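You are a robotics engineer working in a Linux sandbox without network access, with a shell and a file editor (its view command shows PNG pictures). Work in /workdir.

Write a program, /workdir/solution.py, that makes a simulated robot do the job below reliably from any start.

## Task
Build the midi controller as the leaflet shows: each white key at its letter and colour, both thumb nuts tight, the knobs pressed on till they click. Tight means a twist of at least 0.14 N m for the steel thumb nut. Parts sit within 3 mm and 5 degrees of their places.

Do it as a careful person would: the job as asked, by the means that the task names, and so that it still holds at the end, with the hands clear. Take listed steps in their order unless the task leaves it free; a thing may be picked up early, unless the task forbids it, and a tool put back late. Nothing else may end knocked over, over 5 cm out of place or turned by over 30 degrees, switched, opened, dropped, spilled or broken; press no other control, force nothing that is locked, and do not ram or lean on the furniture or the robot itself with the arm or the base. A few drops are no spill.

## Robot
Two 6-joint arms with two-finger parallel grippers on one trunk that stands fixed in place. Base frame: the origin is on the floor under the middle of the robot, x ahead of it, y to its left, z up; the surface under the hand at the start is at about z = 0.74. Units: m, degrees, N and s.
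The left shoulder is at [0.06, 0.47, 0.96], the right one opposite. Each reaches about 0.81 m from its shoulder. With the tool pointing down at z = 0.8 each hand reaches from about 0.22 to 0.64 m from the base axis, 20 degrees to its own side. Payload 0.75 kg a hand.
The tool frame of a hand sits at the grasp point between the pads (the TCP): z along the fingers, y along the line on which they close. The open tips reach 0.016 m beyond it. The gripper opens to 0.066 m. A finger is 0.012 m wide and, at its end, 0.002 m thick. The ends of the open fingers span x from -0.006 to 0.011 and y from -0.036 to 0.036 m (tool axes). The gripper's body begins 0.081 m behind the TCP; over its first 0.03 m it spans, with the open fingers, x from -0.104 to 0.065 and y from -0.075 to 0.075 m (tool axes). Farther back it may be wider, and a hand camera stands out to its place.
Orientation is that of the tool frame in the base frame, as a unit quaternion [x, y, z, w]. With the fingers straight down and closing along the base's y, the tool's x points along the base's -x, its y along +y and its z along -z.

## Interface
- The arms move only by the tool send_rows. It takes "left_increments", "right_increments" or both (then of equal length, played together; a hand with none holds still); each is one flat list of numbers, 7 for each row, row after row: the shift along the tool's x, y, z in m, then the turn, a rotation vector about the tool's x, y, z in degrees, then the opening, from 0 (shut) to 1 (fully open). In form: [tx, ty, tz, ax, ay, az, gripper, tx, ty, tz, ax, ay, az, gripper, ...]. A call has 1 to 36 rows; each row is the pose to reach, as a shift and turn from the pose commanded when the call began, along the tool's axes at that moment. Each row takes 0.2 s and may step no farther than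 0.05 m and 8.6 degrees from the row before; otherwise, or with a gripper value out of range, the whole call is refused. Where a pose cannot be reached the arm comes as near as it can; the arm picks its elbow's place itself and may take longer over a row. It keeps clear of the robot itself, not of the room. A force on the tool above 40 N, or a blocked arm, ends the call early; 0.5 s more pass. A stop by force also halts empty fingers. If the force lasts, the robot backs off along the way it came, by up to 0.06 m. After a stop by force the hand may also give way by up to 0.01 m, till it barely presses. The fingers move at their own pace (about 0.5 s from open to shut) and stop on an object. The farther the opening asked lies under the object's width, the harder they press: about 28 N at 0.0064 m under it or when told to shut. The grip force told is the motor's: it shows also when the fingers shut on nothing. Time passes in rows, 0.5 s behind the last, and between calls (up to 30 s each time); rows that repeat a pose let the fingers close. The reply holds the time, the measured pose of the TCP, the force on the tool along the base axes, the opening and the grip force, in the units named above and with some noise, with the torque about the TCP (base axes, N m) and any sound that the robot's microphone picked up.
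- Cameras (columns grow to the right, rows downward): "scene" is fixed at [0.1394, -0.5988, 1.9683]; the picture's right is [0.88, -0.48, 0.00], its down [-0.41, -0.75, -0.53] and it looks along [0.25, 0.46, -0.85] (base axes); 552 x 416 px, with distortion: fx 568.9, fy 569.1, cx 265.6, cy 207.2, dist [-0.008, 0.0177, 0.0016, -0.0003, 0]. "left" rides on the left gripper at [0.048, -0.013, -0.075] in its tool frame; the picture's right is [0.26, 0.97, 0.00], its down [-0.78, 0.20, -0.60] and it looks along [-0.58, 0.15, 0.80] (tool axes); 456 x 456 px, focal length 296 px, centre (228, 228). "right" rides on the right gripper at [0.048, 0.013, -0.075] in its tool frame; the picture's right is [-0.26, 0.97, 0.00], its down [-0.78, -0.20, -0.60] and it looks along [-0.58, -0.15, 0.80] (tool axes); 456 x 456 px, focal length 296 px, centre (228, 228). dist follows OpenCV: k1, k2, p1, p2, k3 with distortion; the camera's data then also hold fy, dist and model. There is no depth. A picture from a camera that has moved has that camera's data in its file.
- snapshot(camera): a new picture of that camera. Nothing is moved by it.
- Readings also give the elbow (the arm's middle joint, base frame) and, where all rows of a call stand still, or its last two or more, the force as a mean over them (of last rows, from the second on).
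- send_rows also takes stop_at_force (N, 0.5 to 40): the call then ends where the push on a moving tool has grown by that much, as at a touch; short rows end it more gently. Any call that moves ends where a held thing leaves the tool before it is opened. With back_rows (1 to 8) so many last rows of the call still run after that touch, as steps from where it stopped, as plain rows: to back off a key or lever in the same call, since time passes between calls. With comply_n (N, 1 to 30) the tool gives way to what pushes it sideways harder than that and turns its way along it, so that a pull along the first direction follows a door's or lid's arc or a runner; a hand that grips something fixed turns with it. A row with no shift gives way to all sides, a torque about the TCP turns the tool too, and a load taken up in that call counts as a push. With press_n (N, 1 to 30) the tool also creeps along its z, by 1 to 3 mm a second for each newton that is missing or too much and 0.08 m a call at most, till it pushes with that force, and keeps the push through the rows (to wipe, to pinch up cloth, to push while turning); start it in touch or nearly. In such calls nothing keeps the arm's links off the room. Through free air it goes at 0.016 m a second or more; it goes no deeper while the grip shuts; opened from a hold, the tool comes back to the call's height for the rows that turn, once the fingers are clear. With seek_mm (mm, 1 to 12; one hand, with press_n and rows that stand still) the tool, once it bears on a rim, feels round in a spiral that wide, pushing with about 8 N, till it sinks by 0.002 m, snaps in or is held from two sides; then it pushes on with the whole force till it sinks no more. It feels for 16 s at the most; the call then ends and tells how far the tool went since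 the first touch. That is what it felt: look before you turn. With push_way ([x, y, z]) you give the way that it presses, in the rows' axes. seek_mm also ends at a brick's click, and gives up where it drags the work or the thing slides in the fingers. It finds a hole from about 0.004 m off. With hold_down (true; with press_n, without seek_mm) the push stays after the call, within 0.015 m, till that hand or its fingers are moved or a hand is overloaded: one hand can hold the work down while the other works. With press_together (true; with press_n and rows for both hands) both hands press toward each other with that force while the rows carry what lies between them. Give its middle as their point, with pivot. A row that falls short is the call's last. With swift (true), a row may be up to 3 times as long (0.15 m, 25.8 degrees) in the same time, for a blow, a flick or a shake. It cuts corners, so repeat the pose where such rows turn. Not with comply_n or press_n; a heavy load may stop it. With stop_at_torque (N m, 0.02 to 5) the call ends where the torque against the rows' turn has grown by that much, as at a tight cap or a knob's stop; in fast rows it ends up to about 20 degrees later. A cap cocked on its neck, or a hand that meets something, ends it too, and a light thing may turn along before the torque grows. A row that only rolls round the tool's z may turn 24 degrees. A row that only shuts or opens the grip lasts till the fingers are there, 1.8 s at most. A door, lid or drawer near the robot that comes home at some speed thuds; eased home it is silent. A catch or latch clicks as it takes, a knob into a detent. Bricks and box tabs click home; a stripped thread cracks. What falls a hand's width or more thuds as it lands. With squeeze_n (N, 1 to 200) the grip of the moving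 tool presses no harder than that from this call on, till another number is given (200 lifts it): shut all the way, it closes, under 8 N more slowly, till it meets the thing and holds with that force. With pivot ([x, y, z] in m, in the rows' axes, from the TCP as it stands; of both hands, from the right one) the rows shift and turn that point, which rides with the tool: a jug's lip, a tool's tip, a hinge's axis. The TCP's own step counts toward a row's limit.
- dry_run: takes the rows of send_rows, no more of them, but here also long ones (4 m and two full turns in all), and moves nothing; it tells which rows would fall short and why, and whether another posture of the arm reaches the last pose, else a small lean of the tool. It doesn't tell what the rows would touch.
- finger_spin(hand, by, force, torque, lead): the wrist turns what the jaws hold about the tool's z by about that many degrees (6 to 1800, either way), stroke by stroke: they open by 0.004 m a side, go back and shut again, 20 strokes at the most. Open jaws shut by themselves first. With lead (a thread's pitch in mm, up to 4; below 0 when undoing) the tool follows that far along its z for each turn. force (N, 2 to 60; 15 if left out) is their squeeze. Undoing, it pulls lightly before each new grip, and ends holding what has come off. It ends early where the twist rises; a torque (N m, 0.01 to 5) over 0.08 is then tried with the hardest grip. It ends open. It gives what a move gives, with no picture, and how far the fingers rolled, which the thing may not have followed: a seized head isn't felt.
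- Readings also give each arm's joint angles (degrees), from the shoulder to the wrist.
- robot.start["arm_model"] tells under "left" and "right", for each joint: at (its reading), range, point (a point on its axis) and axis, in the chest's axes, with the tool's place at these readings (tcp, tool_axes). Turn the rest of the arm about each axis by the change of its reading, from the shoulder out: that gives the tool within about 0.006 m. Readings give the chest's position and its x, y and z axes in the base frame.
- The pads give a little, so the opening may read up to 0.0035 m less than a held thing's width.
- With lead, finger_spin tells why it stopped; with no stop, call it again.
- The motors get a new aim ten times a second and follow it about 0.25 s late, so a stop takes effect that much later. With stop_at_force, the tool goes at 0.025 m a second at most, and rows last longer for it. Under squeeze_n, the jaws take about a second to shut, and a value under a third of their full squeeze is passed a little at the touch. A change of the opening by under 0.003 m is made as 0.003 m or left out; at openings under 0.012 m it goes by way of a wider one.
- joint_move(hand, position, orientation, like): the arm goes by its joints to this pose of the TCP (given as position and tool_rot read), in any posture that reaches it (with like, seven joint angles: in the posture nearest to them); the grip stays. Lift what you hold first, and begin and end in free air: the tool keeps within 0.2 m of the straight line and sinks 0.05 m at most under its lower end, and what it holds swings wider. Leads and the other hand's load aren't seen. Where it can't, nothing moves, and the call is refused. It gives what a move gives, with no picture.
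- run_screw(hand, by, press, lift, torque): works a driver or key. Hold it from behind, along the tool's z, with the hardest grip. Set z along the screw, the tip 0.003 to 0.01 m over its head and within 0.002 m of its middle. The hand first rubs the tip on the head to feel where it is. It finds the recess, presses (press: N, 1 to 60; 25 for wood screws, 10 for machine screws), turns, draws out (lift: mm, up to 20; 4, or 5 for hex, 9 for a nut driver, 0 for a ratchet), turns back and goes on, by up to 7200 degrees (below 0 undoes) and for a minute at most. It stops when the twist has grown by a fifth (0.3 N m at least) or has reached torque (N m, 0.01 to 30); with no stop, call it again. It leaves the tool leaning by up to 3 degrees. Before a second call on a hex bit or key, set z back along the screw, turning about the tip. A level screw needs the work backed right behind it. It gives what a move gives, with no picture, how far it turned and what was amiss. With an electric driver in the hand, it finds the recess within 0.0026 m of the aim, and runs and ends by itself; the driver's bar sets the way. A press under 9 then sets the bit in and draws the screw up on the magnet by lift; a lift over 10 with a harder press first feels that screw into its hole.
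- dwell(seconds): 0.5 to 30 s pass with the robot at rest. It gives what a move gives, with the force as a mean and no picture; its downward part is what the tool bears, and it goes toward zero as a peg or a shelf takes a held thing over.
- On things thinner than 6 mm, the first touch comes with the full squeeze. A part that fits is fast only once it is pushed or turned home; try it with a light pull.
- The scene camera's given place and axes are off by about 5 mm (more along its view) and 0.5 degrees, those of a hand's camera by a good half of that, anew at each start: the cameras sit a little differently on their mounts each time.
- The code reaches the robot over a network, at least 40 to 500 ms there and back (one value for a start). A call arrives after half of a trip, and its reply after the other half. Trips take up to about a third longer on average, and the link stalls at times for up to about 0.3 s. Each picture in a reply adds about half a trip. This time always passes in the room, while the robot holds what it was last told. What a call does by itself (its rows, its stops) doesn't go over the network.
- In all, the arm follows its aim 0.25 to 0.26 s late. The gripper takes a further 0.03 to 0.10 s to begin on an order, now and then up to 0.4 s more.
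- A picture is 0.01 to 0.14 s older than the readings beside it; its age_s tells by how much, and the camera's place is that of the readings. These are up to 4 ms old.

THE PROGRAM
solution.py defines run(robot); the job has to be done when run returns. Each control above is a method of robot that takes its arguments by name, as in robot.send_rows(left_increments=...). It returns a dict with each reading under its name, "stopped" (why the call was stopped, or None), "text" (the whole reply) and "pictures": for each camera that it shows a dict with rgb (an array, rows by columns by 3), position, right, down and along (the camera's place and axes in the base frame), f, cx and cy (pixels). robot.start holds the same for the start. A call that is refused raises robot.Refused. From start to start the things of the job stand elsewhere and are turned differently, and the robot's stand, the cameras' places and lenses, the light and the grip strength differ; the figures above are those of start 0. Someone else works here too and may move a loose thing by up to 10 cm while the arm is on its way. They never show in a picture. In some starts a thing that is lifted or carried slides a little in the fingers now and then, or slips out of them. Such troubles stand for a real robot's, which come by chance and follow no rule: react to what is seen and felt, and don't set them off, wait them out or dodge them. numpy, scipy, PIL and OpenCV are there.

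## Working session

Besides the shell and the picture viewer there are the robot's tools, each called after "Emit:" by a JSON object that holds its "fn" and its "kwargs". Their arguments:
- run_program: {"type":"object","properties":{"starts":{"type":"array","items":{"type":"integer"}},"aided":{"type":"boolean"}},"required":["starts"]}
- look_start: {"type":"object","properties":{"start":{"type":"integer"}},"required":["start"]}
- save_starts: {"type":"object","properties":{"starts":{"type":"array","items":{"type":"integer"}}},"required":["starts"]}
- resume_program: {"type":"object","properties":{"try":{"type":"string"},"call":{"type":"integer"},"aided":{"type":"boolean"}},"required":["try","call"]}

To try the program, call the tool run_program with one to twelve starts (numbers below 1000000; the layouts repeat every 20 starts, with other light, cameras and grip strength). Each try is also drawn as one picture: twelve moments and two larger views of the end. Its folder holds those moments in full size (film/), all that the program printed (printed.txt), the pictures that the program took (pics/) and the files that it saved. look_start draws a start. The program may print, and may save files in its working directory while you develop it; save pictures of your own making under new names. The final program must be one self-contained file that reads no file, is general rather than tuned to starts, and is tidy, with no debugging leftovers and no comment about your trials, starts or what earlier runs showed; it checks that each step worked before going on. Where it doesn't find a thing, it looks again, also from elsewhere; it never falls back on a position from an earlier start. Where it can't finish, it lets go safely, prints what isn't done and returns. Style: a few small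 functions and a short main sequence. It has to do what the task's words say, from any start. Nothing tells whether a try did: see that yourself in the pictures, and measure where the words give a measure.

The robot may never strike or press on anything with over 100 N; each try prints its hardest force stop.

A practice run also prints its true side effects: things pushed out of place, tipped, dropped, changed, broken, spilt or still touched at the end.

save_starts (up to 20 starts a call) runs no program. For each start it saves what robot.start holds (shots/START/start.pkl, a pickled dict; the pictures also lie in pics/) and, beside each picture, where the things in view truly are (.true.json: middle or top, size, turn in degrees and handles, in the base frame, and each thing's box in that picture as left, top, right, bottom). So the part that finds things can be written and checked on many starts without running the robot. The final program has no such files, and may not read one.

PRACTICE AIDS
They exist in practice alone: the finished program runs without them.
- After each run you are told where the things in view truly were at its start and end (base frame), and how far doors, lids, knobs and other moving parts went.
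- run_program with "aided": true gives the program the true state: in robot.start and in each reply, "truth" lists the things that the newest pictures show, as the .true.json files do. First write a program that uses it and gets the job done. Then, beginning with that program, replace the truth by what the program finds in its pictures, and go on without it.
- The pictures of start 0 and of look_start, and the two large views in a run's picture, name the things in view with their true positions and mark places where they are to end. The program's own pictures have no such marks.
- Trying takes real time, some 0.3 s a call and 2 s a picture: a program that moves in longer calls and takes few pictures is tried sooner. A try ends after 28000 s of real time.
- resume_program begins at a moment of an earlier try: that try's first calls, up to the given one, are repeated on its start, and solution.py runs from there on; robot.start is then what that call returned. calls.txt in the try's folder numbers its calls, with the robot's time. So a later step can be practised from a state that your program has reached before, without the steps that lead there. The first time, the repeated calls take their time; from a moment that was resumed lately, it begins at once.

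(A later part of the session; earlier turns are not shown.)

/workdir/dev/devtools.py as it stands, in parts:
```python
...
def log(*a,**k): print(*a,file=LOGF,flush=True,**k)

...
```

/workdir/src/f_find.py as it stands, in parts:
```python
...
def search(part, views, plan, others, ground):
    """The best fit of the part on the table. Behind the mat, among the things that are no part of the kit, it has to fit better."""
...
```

```bash
cd /workdir; for r in runs/027_start*; do awk '/^MOVE/{p=($2=="contact" && $0 ~ /seat/)} p && (/  end /|| /seated/ || /  sink/)' $r/log.txt | sed -E 's/\[ *([-0-9.]+) +([-0-9.]+) +([-0-9.]+) +([-0-9.]+) +([-0-9.]+) +([-0-9.]+) *\]/(\1,\2,\3)/; s/\[.*\]//; s/ +/ /g; s/sink//; s/(drop [0-9.]{3})[0-9e-]*/\1/' | tr '\n' ' ' | cut -c1-230; echo; done; python3 - <<'P'
import re,glob,numpy as np
np.set_printoptions(suppress=True,precision=2,linewidth=170)
E=[]
for f in glob.glob('/workdir/runs/027*/log.txt'):
    name=None
    for l in open(f):
        if l.startswith('MOVE'): name=l.split()[1]
        if l.startswith('  end') and name in('C','D','E','F','G','A','B','high'):
            E.append([float(x) for x in re.search(r'\[(.*)\]',l).group(1).split()]+[float(l.split()[-1]),'C D E F G A B high'.split().index(name)])
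E=np.array(E);print(len(E),E.mean(0),E.std(0),abs(E).max(0));print([E[E[:,-1]==k,-2].round().tolist() for k in range(8)]);print((E[:,2]>3.5).sum())
P
```

```text
  (1.16,-0.8,-0.13)    (-0.7,0.69,0.67)    (-0.78,0.02,0.47)    (-1.13,0.56,0.55)    (0.03,0.37,1.71)   end (0.49,-0.47,1.09) drop 1.9  seated True 0.69 203 (-0.07,-0.36,-0.64) 

  (-0.47,0.34,-1.75)    (-1.31,0.63,-0.46)    (-0.49,1.05,-0.68)    (-1.05,0.45,-0.6)    (-0.96,0.28,0.11)   end (-1.56,-0.59,0.18) drop 4.9  seated True 0.74 178 (-0.11,0.65,-1.21) 

  (0.87,-0.06,-0.22)    (-0.54,-0.57,-0.75)    (-0.01,-0.47,-1.12)    (0.01,-0.66,-0.71)    (0.11,-0.35,-0.52)   end (0.02,-0.95,-0.85) drop 4.9  seated True 0.66 175 (0.21,0.01,-1.72) 

  (-0.03,-0.61,0.26)    (-0.95,-1.41,-1.23)    (-0.48,-1.06,-0.8)    (-1.32,-1.26,-0.88)    (-1.3,-0.74,0.39)   end (-1.32,-0.2,0.34) drop 4.9  seated True 0.56 154 (0.02,-0.33,-0.56) 

  (-2.14,-1.18,-1.61)    (-1.31,0.19,0.44)    (-1.24,0.11,0.41)    (-1.95,0.49,0.71)    (-0.21,0.75,1.3)   end (-0.31,0.85,-0.79) drop 4.9  seated True 0.6 176 (-0.16,-0.11,-0.2) 

  (1.16,0.03,0.71)    (-0.02,0.86,0.14)    (-0.73,1.09,-0.26)    (-0.34,0.82,-0.23)    (0.29,0.68,1.22)   end (-0.66,0.04,-0.24) drop 3.9  seated True 0.66 187 (-0.11,0.08,-1.35) 

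  (0.3,-1.21,-0.94)    (-0.36,0.38,-1.32)    (-0.3,0.17,-0.73)    (-0.36,1.41,0.68)    (-1.17,1.33,-0.12)   end (-0.99,1.02,-0.29) drop 5.9  seated True 0.62 179 (-0.18,0.5,-0.26) 

  (0.04,-0.19,-0.13)    (-0.74,-1.29,-0.72)    (-0.38,-0.34,-0.43)    (-1.24,-0.68,-0.4)    (-1.17,-0.23,0.07)   end (-1.64,-0.44,0.07) drop 5.9  seated True 0.66 164 (-0.33,-1.82,0.24) 

  (-0.29,-0.2,-0.16)    (-0.61,0.22,-0.59)    (-0.3,0.47,-0.59)    (-0.16,0.25,-0.97)    (-0.07,0.34,0.61)   end (-0.77,-0.31,0.5) drop 2.9  seated True 0.66 171 (-0.03,0.29,-1.62) 


  (0.97,-0.5,-0.08)    (-1.06,-0.62,-0.75)    (-0.52,-0.25,-0.46)    (0.11,-0.72,-0.34)    (0.2,-0.51,0.06)   end (-0.24,-0.47,0.09) drop 1.9  seated True 0.67 175 (0.15,-0.44,-1.55) 

  (0.73,-0.58,-0.5)    (-0.32,-1.02,-1.5)    (-0.08,-0.71,-0.83)    (-0.67,-0.41,-0.29)    (-1.16,0.51,0.47)   end (-1.51,1.29,-0.08) drop 4.9  seated False 0.62 159 (-0.42,-2.75,0.34)  seated False 0.39 144 (0.2,-0.2,1.52)  persi

69 [0.01 0.01 1.01 0.01 0.01 0.44 8.13 3.35] [0.53 0.61 2.2  0.54 0.51 1.4  3.5  2.29] [ 1.6   1.75  8.88  1.66  1.61  5.74 14.    7.  ]
[[12.0, 11.0, 12.0, 11.0, 13.0, 12.0, 12.0, 11.0, 13.0, 13.0], [8.0, 0.0, 1.0, 7.0, 8.0, 0.0, 7.0, -0.0, 7.0], [11.0, 0.0, 9.0, 7.0, 7.0, 8.0, 9.0, 0.0, 7.0], [9.0, 8.0, 8.0, 8.0, 7.0, 7.0, 8.0, 8.0], [8.0, 8.0, 8.0, 8.0, 9.0, -0.0, 7.0], [8.0, 7.0, 8.0, 9.0, 9.0, 8.0, 9.0, 11.0, 9.0, 0.0, 7.0], [8.0, 7.0, 7.0, 7.0, 8.0, 8.0, 8.0, 10.0], [13.0, 12.0, 11.0, 13.0, 13.0, 14.0, 10.0]]
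7
```

```bash
cd /workdir; wc -l src/*; cat src/a_geometry.py src/b_vision.py
```

```text
   82 src/a_geometry.py
  243 src/b_vision.py
   39 src/c_kinematics.py
  201 src/d_kit.py
  221 src/e_arm.py
  281 src/f_find.py
  201 src/g_bench.py
  270 src/h_hands.py
  103 src/j_fasten.py
  131 src/k_job.py
 1772 total
"""Builds the MIDI controller from its kit. Lengths are in mm, angles in degrees, poses are 4x4 matrices."""
import functools
import itertools

import cv2
import numpy as np
from scipy.optimize import least_squares
from scipy.spatial import ConvexHull
from scipy.spatial.transform import Rotation

# ---------------------------------------------------------------- geometry


def pose(rot=None, at=(0, 0, 0)):
    T = np.eye(4)
    T[:3, 3] = at
    if rot is not None:
        T[:3, :3] = rot
    return T


def shift(x=0, y=0, z=0):
    return pose(at=(x, y, z))


def turn(axis, angle):
    i, j = {'x': (1, 2), 'y': (2, 0), 'z': (0, 1)}[axis]
    T = np.eye(4)
    T[i, i] = T[j, j] = np.cos(np.radians(angle))
    T[j, i] = np.sin(np.radians(angle))
    T[i, j] = -T[j, i]
    return T


def inv(T):
    return pose(T[:3, :3].T, -T[:3, :3].T @ T[:3, 3])


def apply(T, points):
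    return np.asarray(points, float) @ T[:3, :3].T + T[:3, 3]


def step(x):
    """The pose for a shift and a rotation vector."""
    return pose(Rotation.from_rotvec(x[3:], degrees=True).as_matrix(), x[:3])


def gap(A, B):
    """Shift and rotation vector that lead from A to B, in A's axes."""
    D = inv(A) @ B
    return np.r_[D[:3, 3], Rotation.from_matrix(D[:3, :3]).as_rotvec(degrees=True)]


def norm(v):
    return np.linalg.norm(v, axis=-1)


def unit(v):
    return np.asarray(v, float) / np.maximum(norm(v), 1e-9)[..., None]


def heading(T):
    return np.degrees(np.arctan2(T[1, 0], T[0, 0]))


def wrap(angle):
    return (angle + 180) % 360 - 180


def rect(x0, x1, y0, y1):
    return [(x0, y0), (x1, y0), (x1, y1), (x0, y1)]


def circle(x, y, radius, n=16):
    a = np.arange(n) * 2 * np.pi / n
    return np.c_[x + radius * np.cos(a), y + radius * np.sin(a)]


def lifted(outline, z):
    return np.c_[outline, np.full(len(outline), z)]


# ---------------------------------------------------------------- fitting models to pictures

FOCAL, CENTRE, SIZE = 295.9, 228.0, 456
FINGER = [[(7.3, 0, 16.5), (-2.8, 0, 16.5), (7.3, 1.5, 16.5), (20.6, 28.5, -45), (-24, 2, -45), (-24, 28, -45), (12, 5, -45)],
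          [(27, 6, -45), (27.5, 24, -44.5), (32, 6, -53), (32, 24, -53), (-30, 2, -75), (-30, 60, -75), (20, 42, -45),
           (22, 6, -68), (22, 50, -68)]]


class Shape:
    """A rigid thing: convex blocks that hide what is behind them, and the edges that a camera sees of it."""

    def __init__(self):
        self.blocks, self.corners, self.rods = [], [], []
        self.edges, self.skin = np.zeros((0, 12)), np.zeros((0, 3))

    def hull(self, corners):
        hull = ConvexHull(corners)
        self.corners.append(hull.points)
        self.blocks.append(np.unique(hull.equations.round(6), axis=0))
        pairs = {tuple(sorted(pair)) for face in hull.simplices for pair in itertools.combinations(face, 2)}
        lines = [np.linspace(a, b, 2 + int(norm(b - a) / 8)) for a, b in hull.points[np.array(list(pairs))]]
        self.skin = np.unique(np.vstack([self.skin, *lines]), axis=0)

    def block(self, outline, z0, z1):
        self.hull(np.r_[lifted(outline, z0), lifted(outline, z1)])

    def edge(self, a, b, contrast=(0, 0, 0), spacing=2.5, facing=(0, 0, 0)):
        """contrast: the colour on the left of a -> b less the one on its right; zero takes any edge.
        With facing, the edge counts only when it is seen from that side."""
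        a, b = np.array(a, float), np.array(b, float)
        n = max(1, int(norm(b - a) / spacing))
        along = (np.arange(n)[:, None] + 1) / (n + 1)
        self.edges = np.r_[self.edges, np.c_[a + along * (b - a), np.tile(np.r_[unit(b - a), unit(contrast), facing], (n, 1))]]

    def loop(self, outline, z, contrast=(0, 0, 0), spacing=2.5):
        corners = lifted(outline, z)
        for a, b in zip(corners, np.roll(corners, -1, 0)):
            self.edge(a, b, contrast, spacing)

    def walls(self, outline, z0, z1, spacing=4):
        """The foot and the upright edges of a prism."""
        corners = lifted(outline, z0)
        for a, b in zip(corners, np.roll(corners, -1, 0)):
            self.edge(a, b, spacing=spacing, facing=np.cross(unit(b - a), (0, 0, 1)) - (0, 0, 0.25))
            if len(corners) < 10:
                self.edge(a, a + (0, 0, z1 - z0))

    def drum(self, radius, z0, z1, x=0, y=0):
        self.block(circle(x, y, radius), z0, z1)
        self.loop(circle(x, y, radius + 0.1, 24), z1)
        self.walls(circle(x, y, radius + 0.1, 24), z0, z1)
        self.rods.append((x, y, radius, z0, z1))

    def join(self, other, T, edges):
        for corners in other.corners:
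            self.hull(apply(T, corners))
        place, direction, contrast, facing = np.hsplit(other.edges[:None if edges else 0], 4)
        self.edges = np.r_[self.edges, np.c_[apply(T, place), direction @ T[:3, :3].T, contrast, facing @ T[:3, :3].T]]

    def outline(self, eye):
        """Edge samples (place, direction, contrast) as they are seen from eye, with the flanks of round rods."""
        rows = [self.edges[((eye - self.edges[:, :3]) * self.edges[:, 9:]).sum(1) >= 0, :9]]
        for x, y, radius, z0, z1 in self.rods:
            to = eye[:2] - (x, y)
            if norm(to) > 2 * radius:
                z = np.arange(z0 + 1, z1 - 0.5, 1.5)
                for s in (-1, 1):
                    a = np.arctan2(to[1], to[0]) + s * np.arccos(radius / norm(to))
                    row = np.tile(np.r_[x + radius * np.cos(a), y + radius * np.sin(a), 0, 0, 0, s, 0, 0, 0], (len(z), 1))
                    row[:, 2] = z
                    rows.append(row)
        rows = np.vstack(rows)
        ray = unit(eye - rows[:, :3])
        rows[abs(ray[:, 2]) < 0.2, 6:] = 0
        return rows[abs((ray * rows[:, 3:6]).sum(1)) < 0.93]

    def contains(self, points, swell=0):
        return np.any([(points @ planes[:, :3].T + planes[:, 3]).max(1) < swell for planes in self.blocks], axis=0)

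    def touches(self, other, T, margin):
        """Whether the other shape, standing at T in this one's frame, comes within margin."""
        for a, points in ((self, apply(T, other.skin)), (other, apply(inv(T), self.skin))):
            points = points[((points > a.skin.min(0) - margin) & (points < a.skin.max(0) + margin)).all(1)]
            if len(points) and a.contains(points, margin).any():
                return True
        return False

    def hides(self, eye, points, swell=-0.15):
        hidden = np.zeros(len(points), bool)
        for planes in self.blocks:
            near = planes[:, :3] @ eye + planes[:, 3] - swell
            far = points @ planes[:, :3].T + planes[:, 3] - swell
            cut = near / np.where(abs(near - far) < 1e-9, 1e-9, near - far)
            enter = np.where(near > 0, np.where(far < 0, cut, 2), 0).max(1)
            leave = np.where((near <= 0) & (far > 0), cut, 1).min(1)
            hidden |= enter < leave
        return hidden


def pixel(points):
    return CENTRE + FOCAL * points[..., :2] / np.maximum(points[..., 2:], 1)


def finger_mask(mount, opening, margin):
    mask = np.zeros((SIZE, SIZE), np.uint8)
    for piece, s in itertools.product(FINGER, (-1, 1)):
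        corners = (np.array(piece) + (0, opening / 2, 0)) * (1, s, 1)
        cv2.fillConvexPoly(mask, cv2.convexHull(pixel(apply(inv(mount), corners)).round().astype(np.int32)), 1)
    return cv2.dilate(mask, cv2.getStructuringElement(cv2.MORPH_ELLIPSE, (2 * margin + 1,) * 2)) > 0


class View:
    """A picture with the camera's pose and the pixels that the fingers cover."""

    def __init__(self, rgb, camera, covered):
        self.rgb, self.camera, self.covered = rgb.astype(np.float32), camera, covered
        self.smooth, self.tints = cv2.GaussianBlur(self.rgb, (0, 0), 0.7), None

    def colours(self, uv, image=None):
        flat = np.ascontiguousarray(uv.reshape(len(uv), -1, 2), np.float32)
        found = cv2.remap(self.smooth if image is None else image, flat, None, cv2.INTER_LINEAR, borderMode=cv2.BORDER_REPLICATE)
        return found.reshape(uv.shape[:-1] + (-1,))

    def shows(self, points, others=()):
        """Which of these points (base frame) are in the picture, clear of the fingers and of other things."""
        local = apply(inv(self.camera), points)
        uv = pixel(local)
        ok = (local[:, 2] > 20) & (abs(uv - CENTRE).max(1) < CENTRE - 4)
        ok[ok] = ~self.covered[tuple(uv[ok].round().astype(int).T[::-1])]
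        for shape, T in others:
            ok[ok] = ~shape.hides(apply(inv(T), self.camera[:3, 3]), apply(inv(T), points[ok]), 1.0)
        return ok

    def edges(self, shape, T, others=()):
        """The shape's edge samples that should be visible when it stands at T."""
        eye = apply(inv(T), self.camera[:3, 3])
        rows = shape.outline(eye)
        rows[:, 6:] *= T[2, 2] > 0.6
        rows = rows[self.shows(apply(T, rows[:, :3]), others)]
        return rows[~shape.hides(eye, rows[:, :3])]

    def project(self, rows, T):
        """Pixels of edge samples, their normals toward the edge's left, and how the pixels move with a step of T."""
        M = inv(self.camera) @ T
        local = apply(M, rows[:, :3])
        uv = pixel(local)
        slope = np.concatenate([np.broadcast_to(np.eye(2), (len(rows), 2, 2)), -(local[:, :2] / local[:, 2:])[..., None]], 2)
        slope = slope @ M[:3, :3] * (FOCAL / local[:, 2, None, None])
        tangent = unit(np.einsum('nij,nj->ni', slope, rows[:, 3:6]))
        motion = np.concatenate([slope, np.cross(rows[:, None, :3], slope) * np.pi / 180], 2)
        return uv, tangent[:, ::-1] * (1, -1), motion


def strength(change, level, contrast):
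    """How well a change of colour across an edge matches the expected contrast, from 0 to 1."""
    size = np.where(contrast.any(-1), (change * contrast).sum(-1), norm(change))
    return np.maximum(size, 0) / (level + 30)


def edge_candidates(view, uv, normal, contrast, reach):
    """Offsets and weights of the colour steps within reach pixels to both sides of each edge sample."""
    s = np.arange(-reach - 2, reach + 3.0)
    line = uv[:, None] + s[:, None] * normal[:, None]
    profile = sum(view.colours(line + k * normal[:, None, ::-1] * (1, -1)) for k in (-1.5, 0, 1.5)) / 3
    change = (profile[:, 2:] - profile[:, :-2]) / 2
    size = strength(change, 0, contrast[:, None])
    a, b, c = size[:, :-2], size[:, 1:-1], size[:, 2:]
    offset = s[2:-2] + np.clip((c - a) / (2 * np.maximum(2 * b - a - c, 1e-6)), -0.5, 0.5)
    b = b * 30 / (profile[:, 2:-2].mean(2) + 30)
    return offset, ((size[:, 1:-1] >= a) & (size[:, 1:-1] > c)) * b ** 2 / (b ** 2 + 0.05 ** 2)


def balance(rows):
    """Weights for edge samples under which a long thing's few cross edges count as much as its sides."""
    across = abs(rows[:, 4]) > 0.75
    weight = 1 / np.maximum(np.where(across, across.sum(), (~across).sum()), 6)
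    return weight / weight.sum()


def slide(view, shape, T, span, swing, others=()):
    """Coarse search: the shift within span and the turn within swing, both level, at which most edges match."""
    rows = view.edges(shape, T, others)
    if len(rows) < 10:
        return T
    across = abs(rows[:, 4]) > 0.75
    rows = np.vstack([some[::1 + len(some) // 90] for some in (rows[across], rows[~across])])
    uv, normal, motion = view.project(rows, T)
    level = T[:3, :3].T
    scale = [norm(motion[:, :, :3] @ level[:, 0]).mean(), norm(motion[:, :, 3:] @ level[:, 2]).max()]
    pitch = max(2.0, span * scale[0] / 10)
    blurred = cv2.GaussianBlur(view.rgb, (0, 0), 0.6 * pitch)
    table = np.dstack([np.gradient(blurred, axis=1) * pitch, np.gradient(blurred, axis=0) * pitch, blurred.mean(2)])
    table[view.covered, :6] = 0
    grid = [np.linspace(-r, r, 2 * int(np.ceil(r * k / pitch)) + 1) for r, k in ((span, scale[0]), (swing, scale[1] / 1.5))]
    best = (-1, None)
    for angle in grid[1]:
        moves = np.array([np.r_[level @ (x, y, 0), level[:, 2] * angle] for x in grid[0] for y in grid[0]])
        at = np.clip(uv + np.einsum('nij,kj->kni', motion, moves), 0, SIZE - 1).round().astype(int)
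        found = table[at[..., 1], at[..., 0]]
        size = strength(found[..., :3] * normal[:, :1] + found[..., 3:6] * normal[:, 1:], found[..., 6], rows[:, 6:])
        score = size / (size + 0.15) @ balance(rows)
        if score.max() > best[0]:
            best = (score.max(), moves[score.argmax()])
    return T @ step(best[1])


class Fit:
    """A fitted pose, the share and number of edge samples that agree with it, and its information matrix."""

    def __init__(self, T, share=0.0, count=0, info=np.zeros((6, 6))):
        self.T, self.share, self.count, self.info, self.score = T, share, count, info, 0.0


def edge_terms(view, shape, T, others, reach):
    rows = view.edges(shape, T, others)
    if not len(rows):
        return rows, np.zeros((0, 6)), *np.zeros((2, 0, 2 * reach + 3))
    uv, normal, motion = view.project(rows, T)
    return rows, np.einsum('ni,nij->nj', normal, motion), *edge_candidates(view, uv, normal, rows[:, 6:], reach + 1)


def fit(views, shape, T, prior, spread, others=(), reaches=(8, 4, 2), pivot=np.eye(4)):
    """Moves T till the shape's edges lie on those of the pictures; spread tells how far it may stray from prior,
    along and about the axes of pivot, a pose in the shape's frame."""
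    loose = np.array([gap(pivot, step(0.01 * x) @ pivot) * 100 for x in np.eye(6)]) / spread
    hold = loose @ loose.T
    for reach in reaches:
        rows, J, offset, weight = map(np.vstack, zip(*[edge_terms(view, shape, T, others, reach) for view in views]))
        if len(J) < 8:
            return Fit(T)
        x, start, each = np.zeros(6), gap(prior, T), np.arange(len(J))
        for width in reach * np.array([0.8, 0.6, 0.45, 0.35]):
            miss = offset - (J @ x)[:, None]
            match = weight / (1 + (miss / width) ** 2) ** 2
            pick = match.argmax(1)
            w = match[each, pick] * 0.25
            info = J.T @ (J * w[:, None])
            x = np.linalg.solve(info + hold, J.T @ (w * offset[each, pick]) - hold @ start)
        T = T @ step(x)
    agree = (weight * (abs(offset - (J @ x)[:, None]) < 1.2)).max(1)
    return Fit(T, agree @ balance(rows), agree.sum(), info)
```

```bash
cd /workdir; cat src/c_kinematics.py src/d_kit.py
```

```text
# ---------------------------------------------------------------- arm kinematics

SIGN = {'left': -1, 'right': 1}
UPPER, FORE, HAND, CRANK = 305.86, 300.0, 199.64, 11.227
DOWN = turn('y', 180)


def shoulder(side):
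    return np.array([60.0, -470.0 * SIGN[side], 960.0])


def joint_frames(side, q):
    """The frames behind each of the six joints; the last one is the tool's."""
    s = SIGN[side]
    links = (pose(at=shoulder(side)) @ turn('z', s * q[0]), turn('y', q[1] + CRANK), shift(z=UPPER) @ turn('y', q[2] - CRANK),
             shift(z=FORE) @ turn('z', s * q[3]), turn('y', q[4]), turn('z', s * q[5]) @ shift(z=HAND))
    return list(itertools.accumulate(links, np.matmul))


def forward(side, q):
    return joint_frames(side, q)[-1]


def stretch(side, T):
    return norm(T[:3, 3] - HAND * T[:3, 2] - shoulder(side))


def inverse(side, T):
    wrist = T[:3, 3] - HAND * T[:3, 2] - shoulder(side)
    d = np.clip(norm(wrist), 50, UPPER + FORE - 0.5)
    bend = np.degrees(np.arccos((d * d - UPPER ** 2 - FORE ** 2) / (2 * UPPER * FORE)))
    up = np.degrees(np.arctan2(norm(wrist[:2]), wrist[2]) - np.arccos((d * d + UPPER ** 2 - FORE ** 2) / (2 * UPPER * d)))
    azimuth = np.degrees(np.arctan2(wrist[1], wrist[0]))
    R = inv(turn('z', azimuth) @ turn('y', up + bend)) @ T
    a, b, c = np.degrees([np.arctan2(R[1, 2], R[0, 2]), np.arccos(np.clip(R[2, 2], -1, 1)), np.arctan2(R[2, 1], -R[2, 0])])
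    s = SIGN[side]
    return np.array([s * azimuth, up - CRANK, bend + CRANK, s * a, b, s * c])


# ---------------------------------------------------------------- the kit
# A part's origin is the middle of its underside, x runs along it. The case's x runs from its letters to its hinge pins.

MAT_Z, TABLE_Z = 749.0, 740.0
BRIGHT, DARK, RED = (1, 1, 1), (-1, -1, -1), (1, -0.5, -0.5)
PITCH, HINGE_X, HOLE_X, KEY_BED, HINGE_TIP = 23.5, 59.55, 61.95, 19.5, 39.0
STUD_X, STUD_Y, STUD_TIP, CHEEK_TOP = 55.55, 106.5, 60.0, 39.5
# letter: label colour, the label's hue against the mat, and the two sides of the key's shank
WHITE_KEYS = {'C': ((200, 50, 50), (1.10, 0.02), -1.65, 11.05), 'D': ((235, 130, 45), (0.62, -0.28), -6.33, 6.33),
              'E': ((235, 200, 55), (0.27, -0.80), -11.05, 1.65), 'F': ((80, 170, 70), (-0.40, -0.42), -0.95, 11.05),
              'G': ((50, 165, 165), (-0.52, 0.12), -4.34, 7.67), 'A': ((60, 100, 190), (-0.20, 0.56), -7.67, 4.34),
              'B': ((150, 70, 185), (0.52, 0.70), -11.05, 0.95), 'high C': ((230, 100, 150), (0.64, 0.28), -11.05, 11.05)}
BLACK_KEYS = {'C#': 72.83, 'D#': 44.65, 'F#': 3.36, 'G#': -23.5, 'A#': -50.36}
SHAFTS, SHAFT_Y, RAIL_TOP, SHAFT_TIP = {'orange': -66.3, 'green': -26.3}, 2.2, 9.5, 23.0


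def label_y(letter):
    return (3.5 - list(WHITE_KEYS).index(letter)) * PITCH


def case_shape():
    s = Shape()
    for side in (-1, 1):
        s.block(rect(-87.1, 78.05, 95.2 * side, 117.8 * side), 0, 38.9)
        s.block(circle(STUD_X, STUD_Y * side, 2.5, 6), 38, STUD_TIP)
        top = lifted([(-87.1, 95.4 * side), (-87.1, 117.65 * side), (78.05, 117.65 * side), (78.05, 95.4 * side)][::-side], 38.9)
        for i in range(4):
            s.edge(top[i], top[(i + 1) % 4], (1, -0.8, -0.2) if i < 3 else (1, 0, -0.5), 4)
    for x0, x1, z, contrast in ((-60.35, -48.5, 19.55, RED), (2.55, 12.45, 19.55, RED), (51.6, 67.2, 19.4, BRIGHT)):
        s.block(rect(x0, x1, -94.45, 94.45), 0, z)
        s.loop(rect(x0, x1, -94.45, 94.45), z, contrast)
    for x0, x1, z in ((69.3, 78.5, 38.7), (-87.4, -74.9, 19.0), (-87, 78, 9.0), (-36, -34.1, 12.8), (-10.9, -9, 12.8)):
        s.block(rect(x0, x1, -94.45, 94.45), 0, z)
    for letter, (colour, _, _, _) in WHITE_KEYS.items():
        s.loop(rect(-85.65, -75.65, label_y(letter) - 6, label_y(letter) + 6), 19.0, np.array(colour) - 0.7 * np.mean(colour))
    return s


def white_key_shape(letter):
    colour, _, y0, y1 = WHITE_KEYS[letter]
    s = Shape()
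    s.block(rect(-69.9, -25.1, -11.05, 11.05), 0, 15)
    s.block(rect(-30, 69.9, y0, y1), 0, 15)
    outline = list(dict.fromkeys([(-69.9, -11.05), (-25.1, -11.05), (-25.1, y0), (69.9, y0), (69.9, y1), (-25.1, y1), (-25.1, 11.05), (-69.9, 11.05)]))
    top = lifted(outline, 15)
    for a, b in zip(top, np.roll(top, -1, 0)):
        s.edge(a, b, BRIGHT, 2.5 if a[1] == b[1] else 1.5)
    s.walls(outline, 0, 15, 6)
    s.loop(rect(-63, -53, -6, 6), 15, np.array(colour) - 230, 2)
    s.loop(circle(HOLE_X, (y0 + y1) / 2, 2.58, 12), 15, DARK)
    return s


def black_key_shape():
    s = Shape()
    s.block(rect(-46.8, 46.8, -5.8, 5.8), 0, 14.8)
    s.hull(np.r_[lifted(rect(-45.3, 8.8, -4.9, 4.9), 10), lifted(rect(-45.3, 8.8, -4.9, 4.9), 24), lifted(rect(-44.3, 8, -4.25, 4.25), 24.7)])
    s.loop(rect(-46.8, 46.8, -5.8, 5.8), 14.8, spacing=3)
    s.loop(rect(-44.3, 8, -4.25, 4.25), 24.7, BRIGHT, 2)
    s.loop(rect(-45.4, 9, -5.1, 5.1), 24, DARK, 3)
    s.walls(rect(-46.8, 46.8, -5.8, 5.8), 0, 14.8)
    s.loop(circle(38.9, 0, 2.58, 12), 14.8, DARK)
    return s


def strip_shape():
    s = Shape()
    s.block(rect(-94, 94, -10, 10), 0, 2.6)
    s.block(rect(-92, 92, -7, 7), 1, 5.5)
    s.loop(rect(-94, 94, -10, 10), 2.6, (-1, 0.6, -0.4), 3)
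    s.loop(rect(-92, 92, -7, 7), 5.5, (1, -0.3, 0.7), 3)
    for x in np.arange(-6, 7) * 14.1:
        s.hull(np.r_[lifted(circle(x, 0, 5.2, 6), 5.4), lifted(circle(x, 0, 3.7, 6), 8.7)])
        s.loop(circle(x, 0, 3.85, 10), 8.75, BRIGHT)
    return s


def rail_shape():
    s = Shape()
    s.block(rect(-118, 118, -23, 23), 0, RAIL_TOP)
    s.loop(rect(-118, 118, -23, 23), RAIL_TOP, (-1, 0, 1))
    s.walls(rect(-118, 118, -23, 23), 0, RAIL_TOP, 8)
    s.loop(rect(12.25, 78.35, -4.2, 15.85), RAIL_TOP, spacing=1.5)
    for x in (-STUD_Y, STUD_Y):
        s.loop(circle(x, 0, 3.28, 14), RAIL_TOP, DARK)
    for x in SHAFTS.values():
        s.block(circle(x, SHAFT_Y, 2.76, 8), RAIL_TOP - 1, SHAFT_TIP)
        s.loop(circle(x, SHAFT_Y, 2.76, 8), SHAFT_TIP - 0.3)
    return s


def round_shape(drums, holes):
    s = Shape()
    for radius, z0, z1 in drums:
        s.drum(radius, z0, z1)
    for z in holes:
        s.loop(circle(0, 0, 3.1, 16), z, DARK)
    return s


def pin_shape(radius, chamfer, length):
    """A stud or shaft with its tip at the origin."""
    s = Shape()
    s.block(circle(0, 0, radius), -length, -chamfer)
    s.loop(circle(0, 0, radius - chamfer, 16), 0, BRIGHT)
    s.walls(circle(0, 0, radius + 0.05, 16), -length, 0)
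    s.rods.append((0, 0, radius, -length, -chamfer))
    return s


@functools.cache
def assembly(parts):
    """The case with these parts in their seats."""
    s = case_shape()
    for part in parts:
        s.join(part.shape, part.seat, edges=part.kind != 'strip')  # the strip has too much play to tell where the case is
    return s


CASE, BAR = case_shape(), turn('z', 90) @ shift(0, 81.15, 12)
PINS = {'nut': pin_shape(2.5, 0.85, 11), 'knob': pin_shape(2.9, 0.65, 11)}
# The ways that a long (False) or a round (True) part can lie, each with its odds.
RESTS = {False: [([np.eye(4)], 1), ([turn('x', 22), turn('x', -22)], 0.95), ([turn('x', a) for a in (90, -90, 180)], 0.75)],
         True: [([np.eye(4)], 1.2), ([turn('x', 180)] + [turn('z', a) @ turn('y', 90) for a in range(0, 180, 30)], 1.1)]}


class Grip:
    """The tool in the frame of a part that lies turned by rest: closing along y on width, pitched toward +x,
    the fingers' lowest corners at the height of tips."""

    def __init__(self, tips, width, pitch, flip, cost=0.0, rest=np.eye(4)):
        lean = shift(z=5 * abs(np.sin(np.radians(pitch)))) @ turn('y', -pitch)
        self.T = inv(rest) @ shift(*tips) @ lean @ turn('z', 180 * flip) @ DOWN @ shift(-2.4, 0, -16.5)
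        self.width, self.cost, self.upright = width, cost + (pitch / 35) ** 2, rest[2, 2] > 0.9
        self.pitch, self.flip, self.tips = pitch, flip, tips  # DEV


def odd_grips(shape, rests, places):
    """Grips for a thing that has toppled over, at these shares of its length."""
    grips = []
    for rest, place in itertools.product(rests, places):
        skin = apply(rest, shape.skin)
        x = skin[:, 0].min() + place * np.ptp(skin[:, 0])
        near = skin[abs(skin[:, 0] - x) < 7]
        low, high = near.min(0), near.max(0)
        tips = (x, (low[1] + high[1]) / 2, max(low[2] + 3, high[2] - 14))
        grips += [Grip(tips, high[1] - low[1], pitch, flip, 2, rest) for pitch in range(-40, 41, 20) for flip in (0, 1)]
    return grips


class Part:
    """seat is the part's place in the case and T where it is now, if that is known. holes go over pins that begin entry above the
    seat, and it may be let go up to drop above it. Each of sites is a place to grip: the fingertips, the width and a cost."""

    def __init__(self, name, kind, shape, colour, seat, holes, entry, drop, sites):
        self.name, self.kind, self.shape, self.colour, self.seat = name, kind, shape, colour, seat
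        self.holes, self.entry, self.drop = lifted(holes, 0), entry, drop
        self.round, self.proud = kind in ('nut', 'knob'), {'nut': 5.2, 'knob': 1.5}.get(kind, 0)
        self.turns = [turn('z', angle) for angle in range(0, 360, 15 if self.round else 360)]
        if self.round:  # best held so that the camera looks straight down on the pin
            self.grips = [Grip(np.add(tips, (pitch / 14, 0, 0)), width, pitch, flip, abs(pitch + (22, -22)[flip]) / 25)
                          for tips, width, _ in sites for pitch in range(0, 51, 5) for flip in (0, 1)]
            self.grips += odd_grips(shape, [turn('y', 90), turn('x', 180)], [0.55])
        else:
            self.grips = [Grip(tips, width, pitch, flip, cost + 0.3 * (1 - flip))
                          for tips, width, cost in sites for pitch in range(-48, 49, 6) for flip in (0, 1)]
            self.grips += odd_grips(shape, [turn('x', angle) for angle in (90, -90, 180)], [0.2, 0.5, 0.8])
        self.corners = np.vstack(shape.corners)
        self.middle = (self.corners.min(0) + self.corners.max(0)) / 2
        spots = np.random.default_rng(0).uniform(self.corners.min(0) - 5, self.corners.max(0) + 5, (3000, 3))
        self.inside, self.halo = spots[shape.contains(spots, -1.2)][:120], spots[shape.contains(spots, 5) & ~shape.contains(spots, 2.5)][:300]
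        self.T, self.seated, self.fast = None, False, not self.round


def white_key(letter):
    _, _, y0, y1 = WHITE_KEYS[letter]
    sites = [((x, 0, 9.5), 22.1, cost) for x, cost in ((-60, 0.4), (-48, 0.1), (-35, 0))]
    sites += [((x, (y0 + y1) / 2, 9.5), y1 - y0, cost) for x, cost in ((-12, 0.1), (15, 0.2), (45, 0.5))]
    return Part(letter + ' key', 'white', white_key_shape(letter), 'white', shift(HINGE_X - HOLE_X, label_y(letter), KEY_BED),
                [(HOLE_X, (y0 + y1) / 2), (-20, 0)], HINGE_TIP - KEY_BED, 12, sites)


def kit():
    """The parts in the leaflet's order."""
    across = turn('z', -90)
    rail = shift(STUD_X, 0, CHEEK_TOP) @ across
    parts = [Part('contact strip', 'strip', strip_shape(), 'strip', shift(-22.5, 0, 10.7) @ across, [(-60, 0), (60, 0)], CHEEK_TOP - 10.7, 4,
                  [((x, 0, 1.3), 20, (x / 50) ** 2) for x in range(-60, 61, 20)])]
    parts += [white_key(letter) for letter in WHITE_KEYS]
    parts += [Part(name + ' key', 'black', black_key_shape(), 'black', shift(HINGE_X - 38.9, y, KEY_BED), [(38.9, 0), (-30, 0)], HINGE_TIP - KEY_BED, 4,
                   [((x, 0, 17.5), 9.8, cost) for x, cost in ((-36, 0.3), (-20, 0.1), (-3, 0))] + [((25, 0, 5), 11.6, 0.3)])
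              for name, y in BLACK_KEYS.items()]
    parts += [Part('control rail', 'rail', rail_shape(), 'blue', rail, [(-STUD_Y, 0), (STUD_Y, 0)], STUD_TIP - CHEEK_TOP, 6,
                   [((x, 0, 2), 46, (x / 45) ** 2) for x in range(-75, 76, 15)])]
    parts += [Part(side + ' thumb nut', 'nut', round_shape([(7, 0, 5), (10, 5, 16)], (0, 16)), 'steel', rail @ shift(STUD_Y * SIGN[side], 0, RAIL_TOP),
                   [(0, 0)], STUD_TIP - CHEEK_TOP - RAIL_TOP, 4, [((0, 0, 5), 20, 0)]) for side in SIGN]
    parts += [Part(colour + ' knob', 'knob', round_shape([(9, 0, 17)], (0,)), colour, rail @ shift(x, SHAFT_Y, RAIL_TOP + 2.5),
                   [(0, 0)], SHAFT_TIP - RAIL_TOP - 2.5, 4, [((0, 0, 5), 18, 0)]) for colour, x in SHAFTS.items()]
    return parts
```

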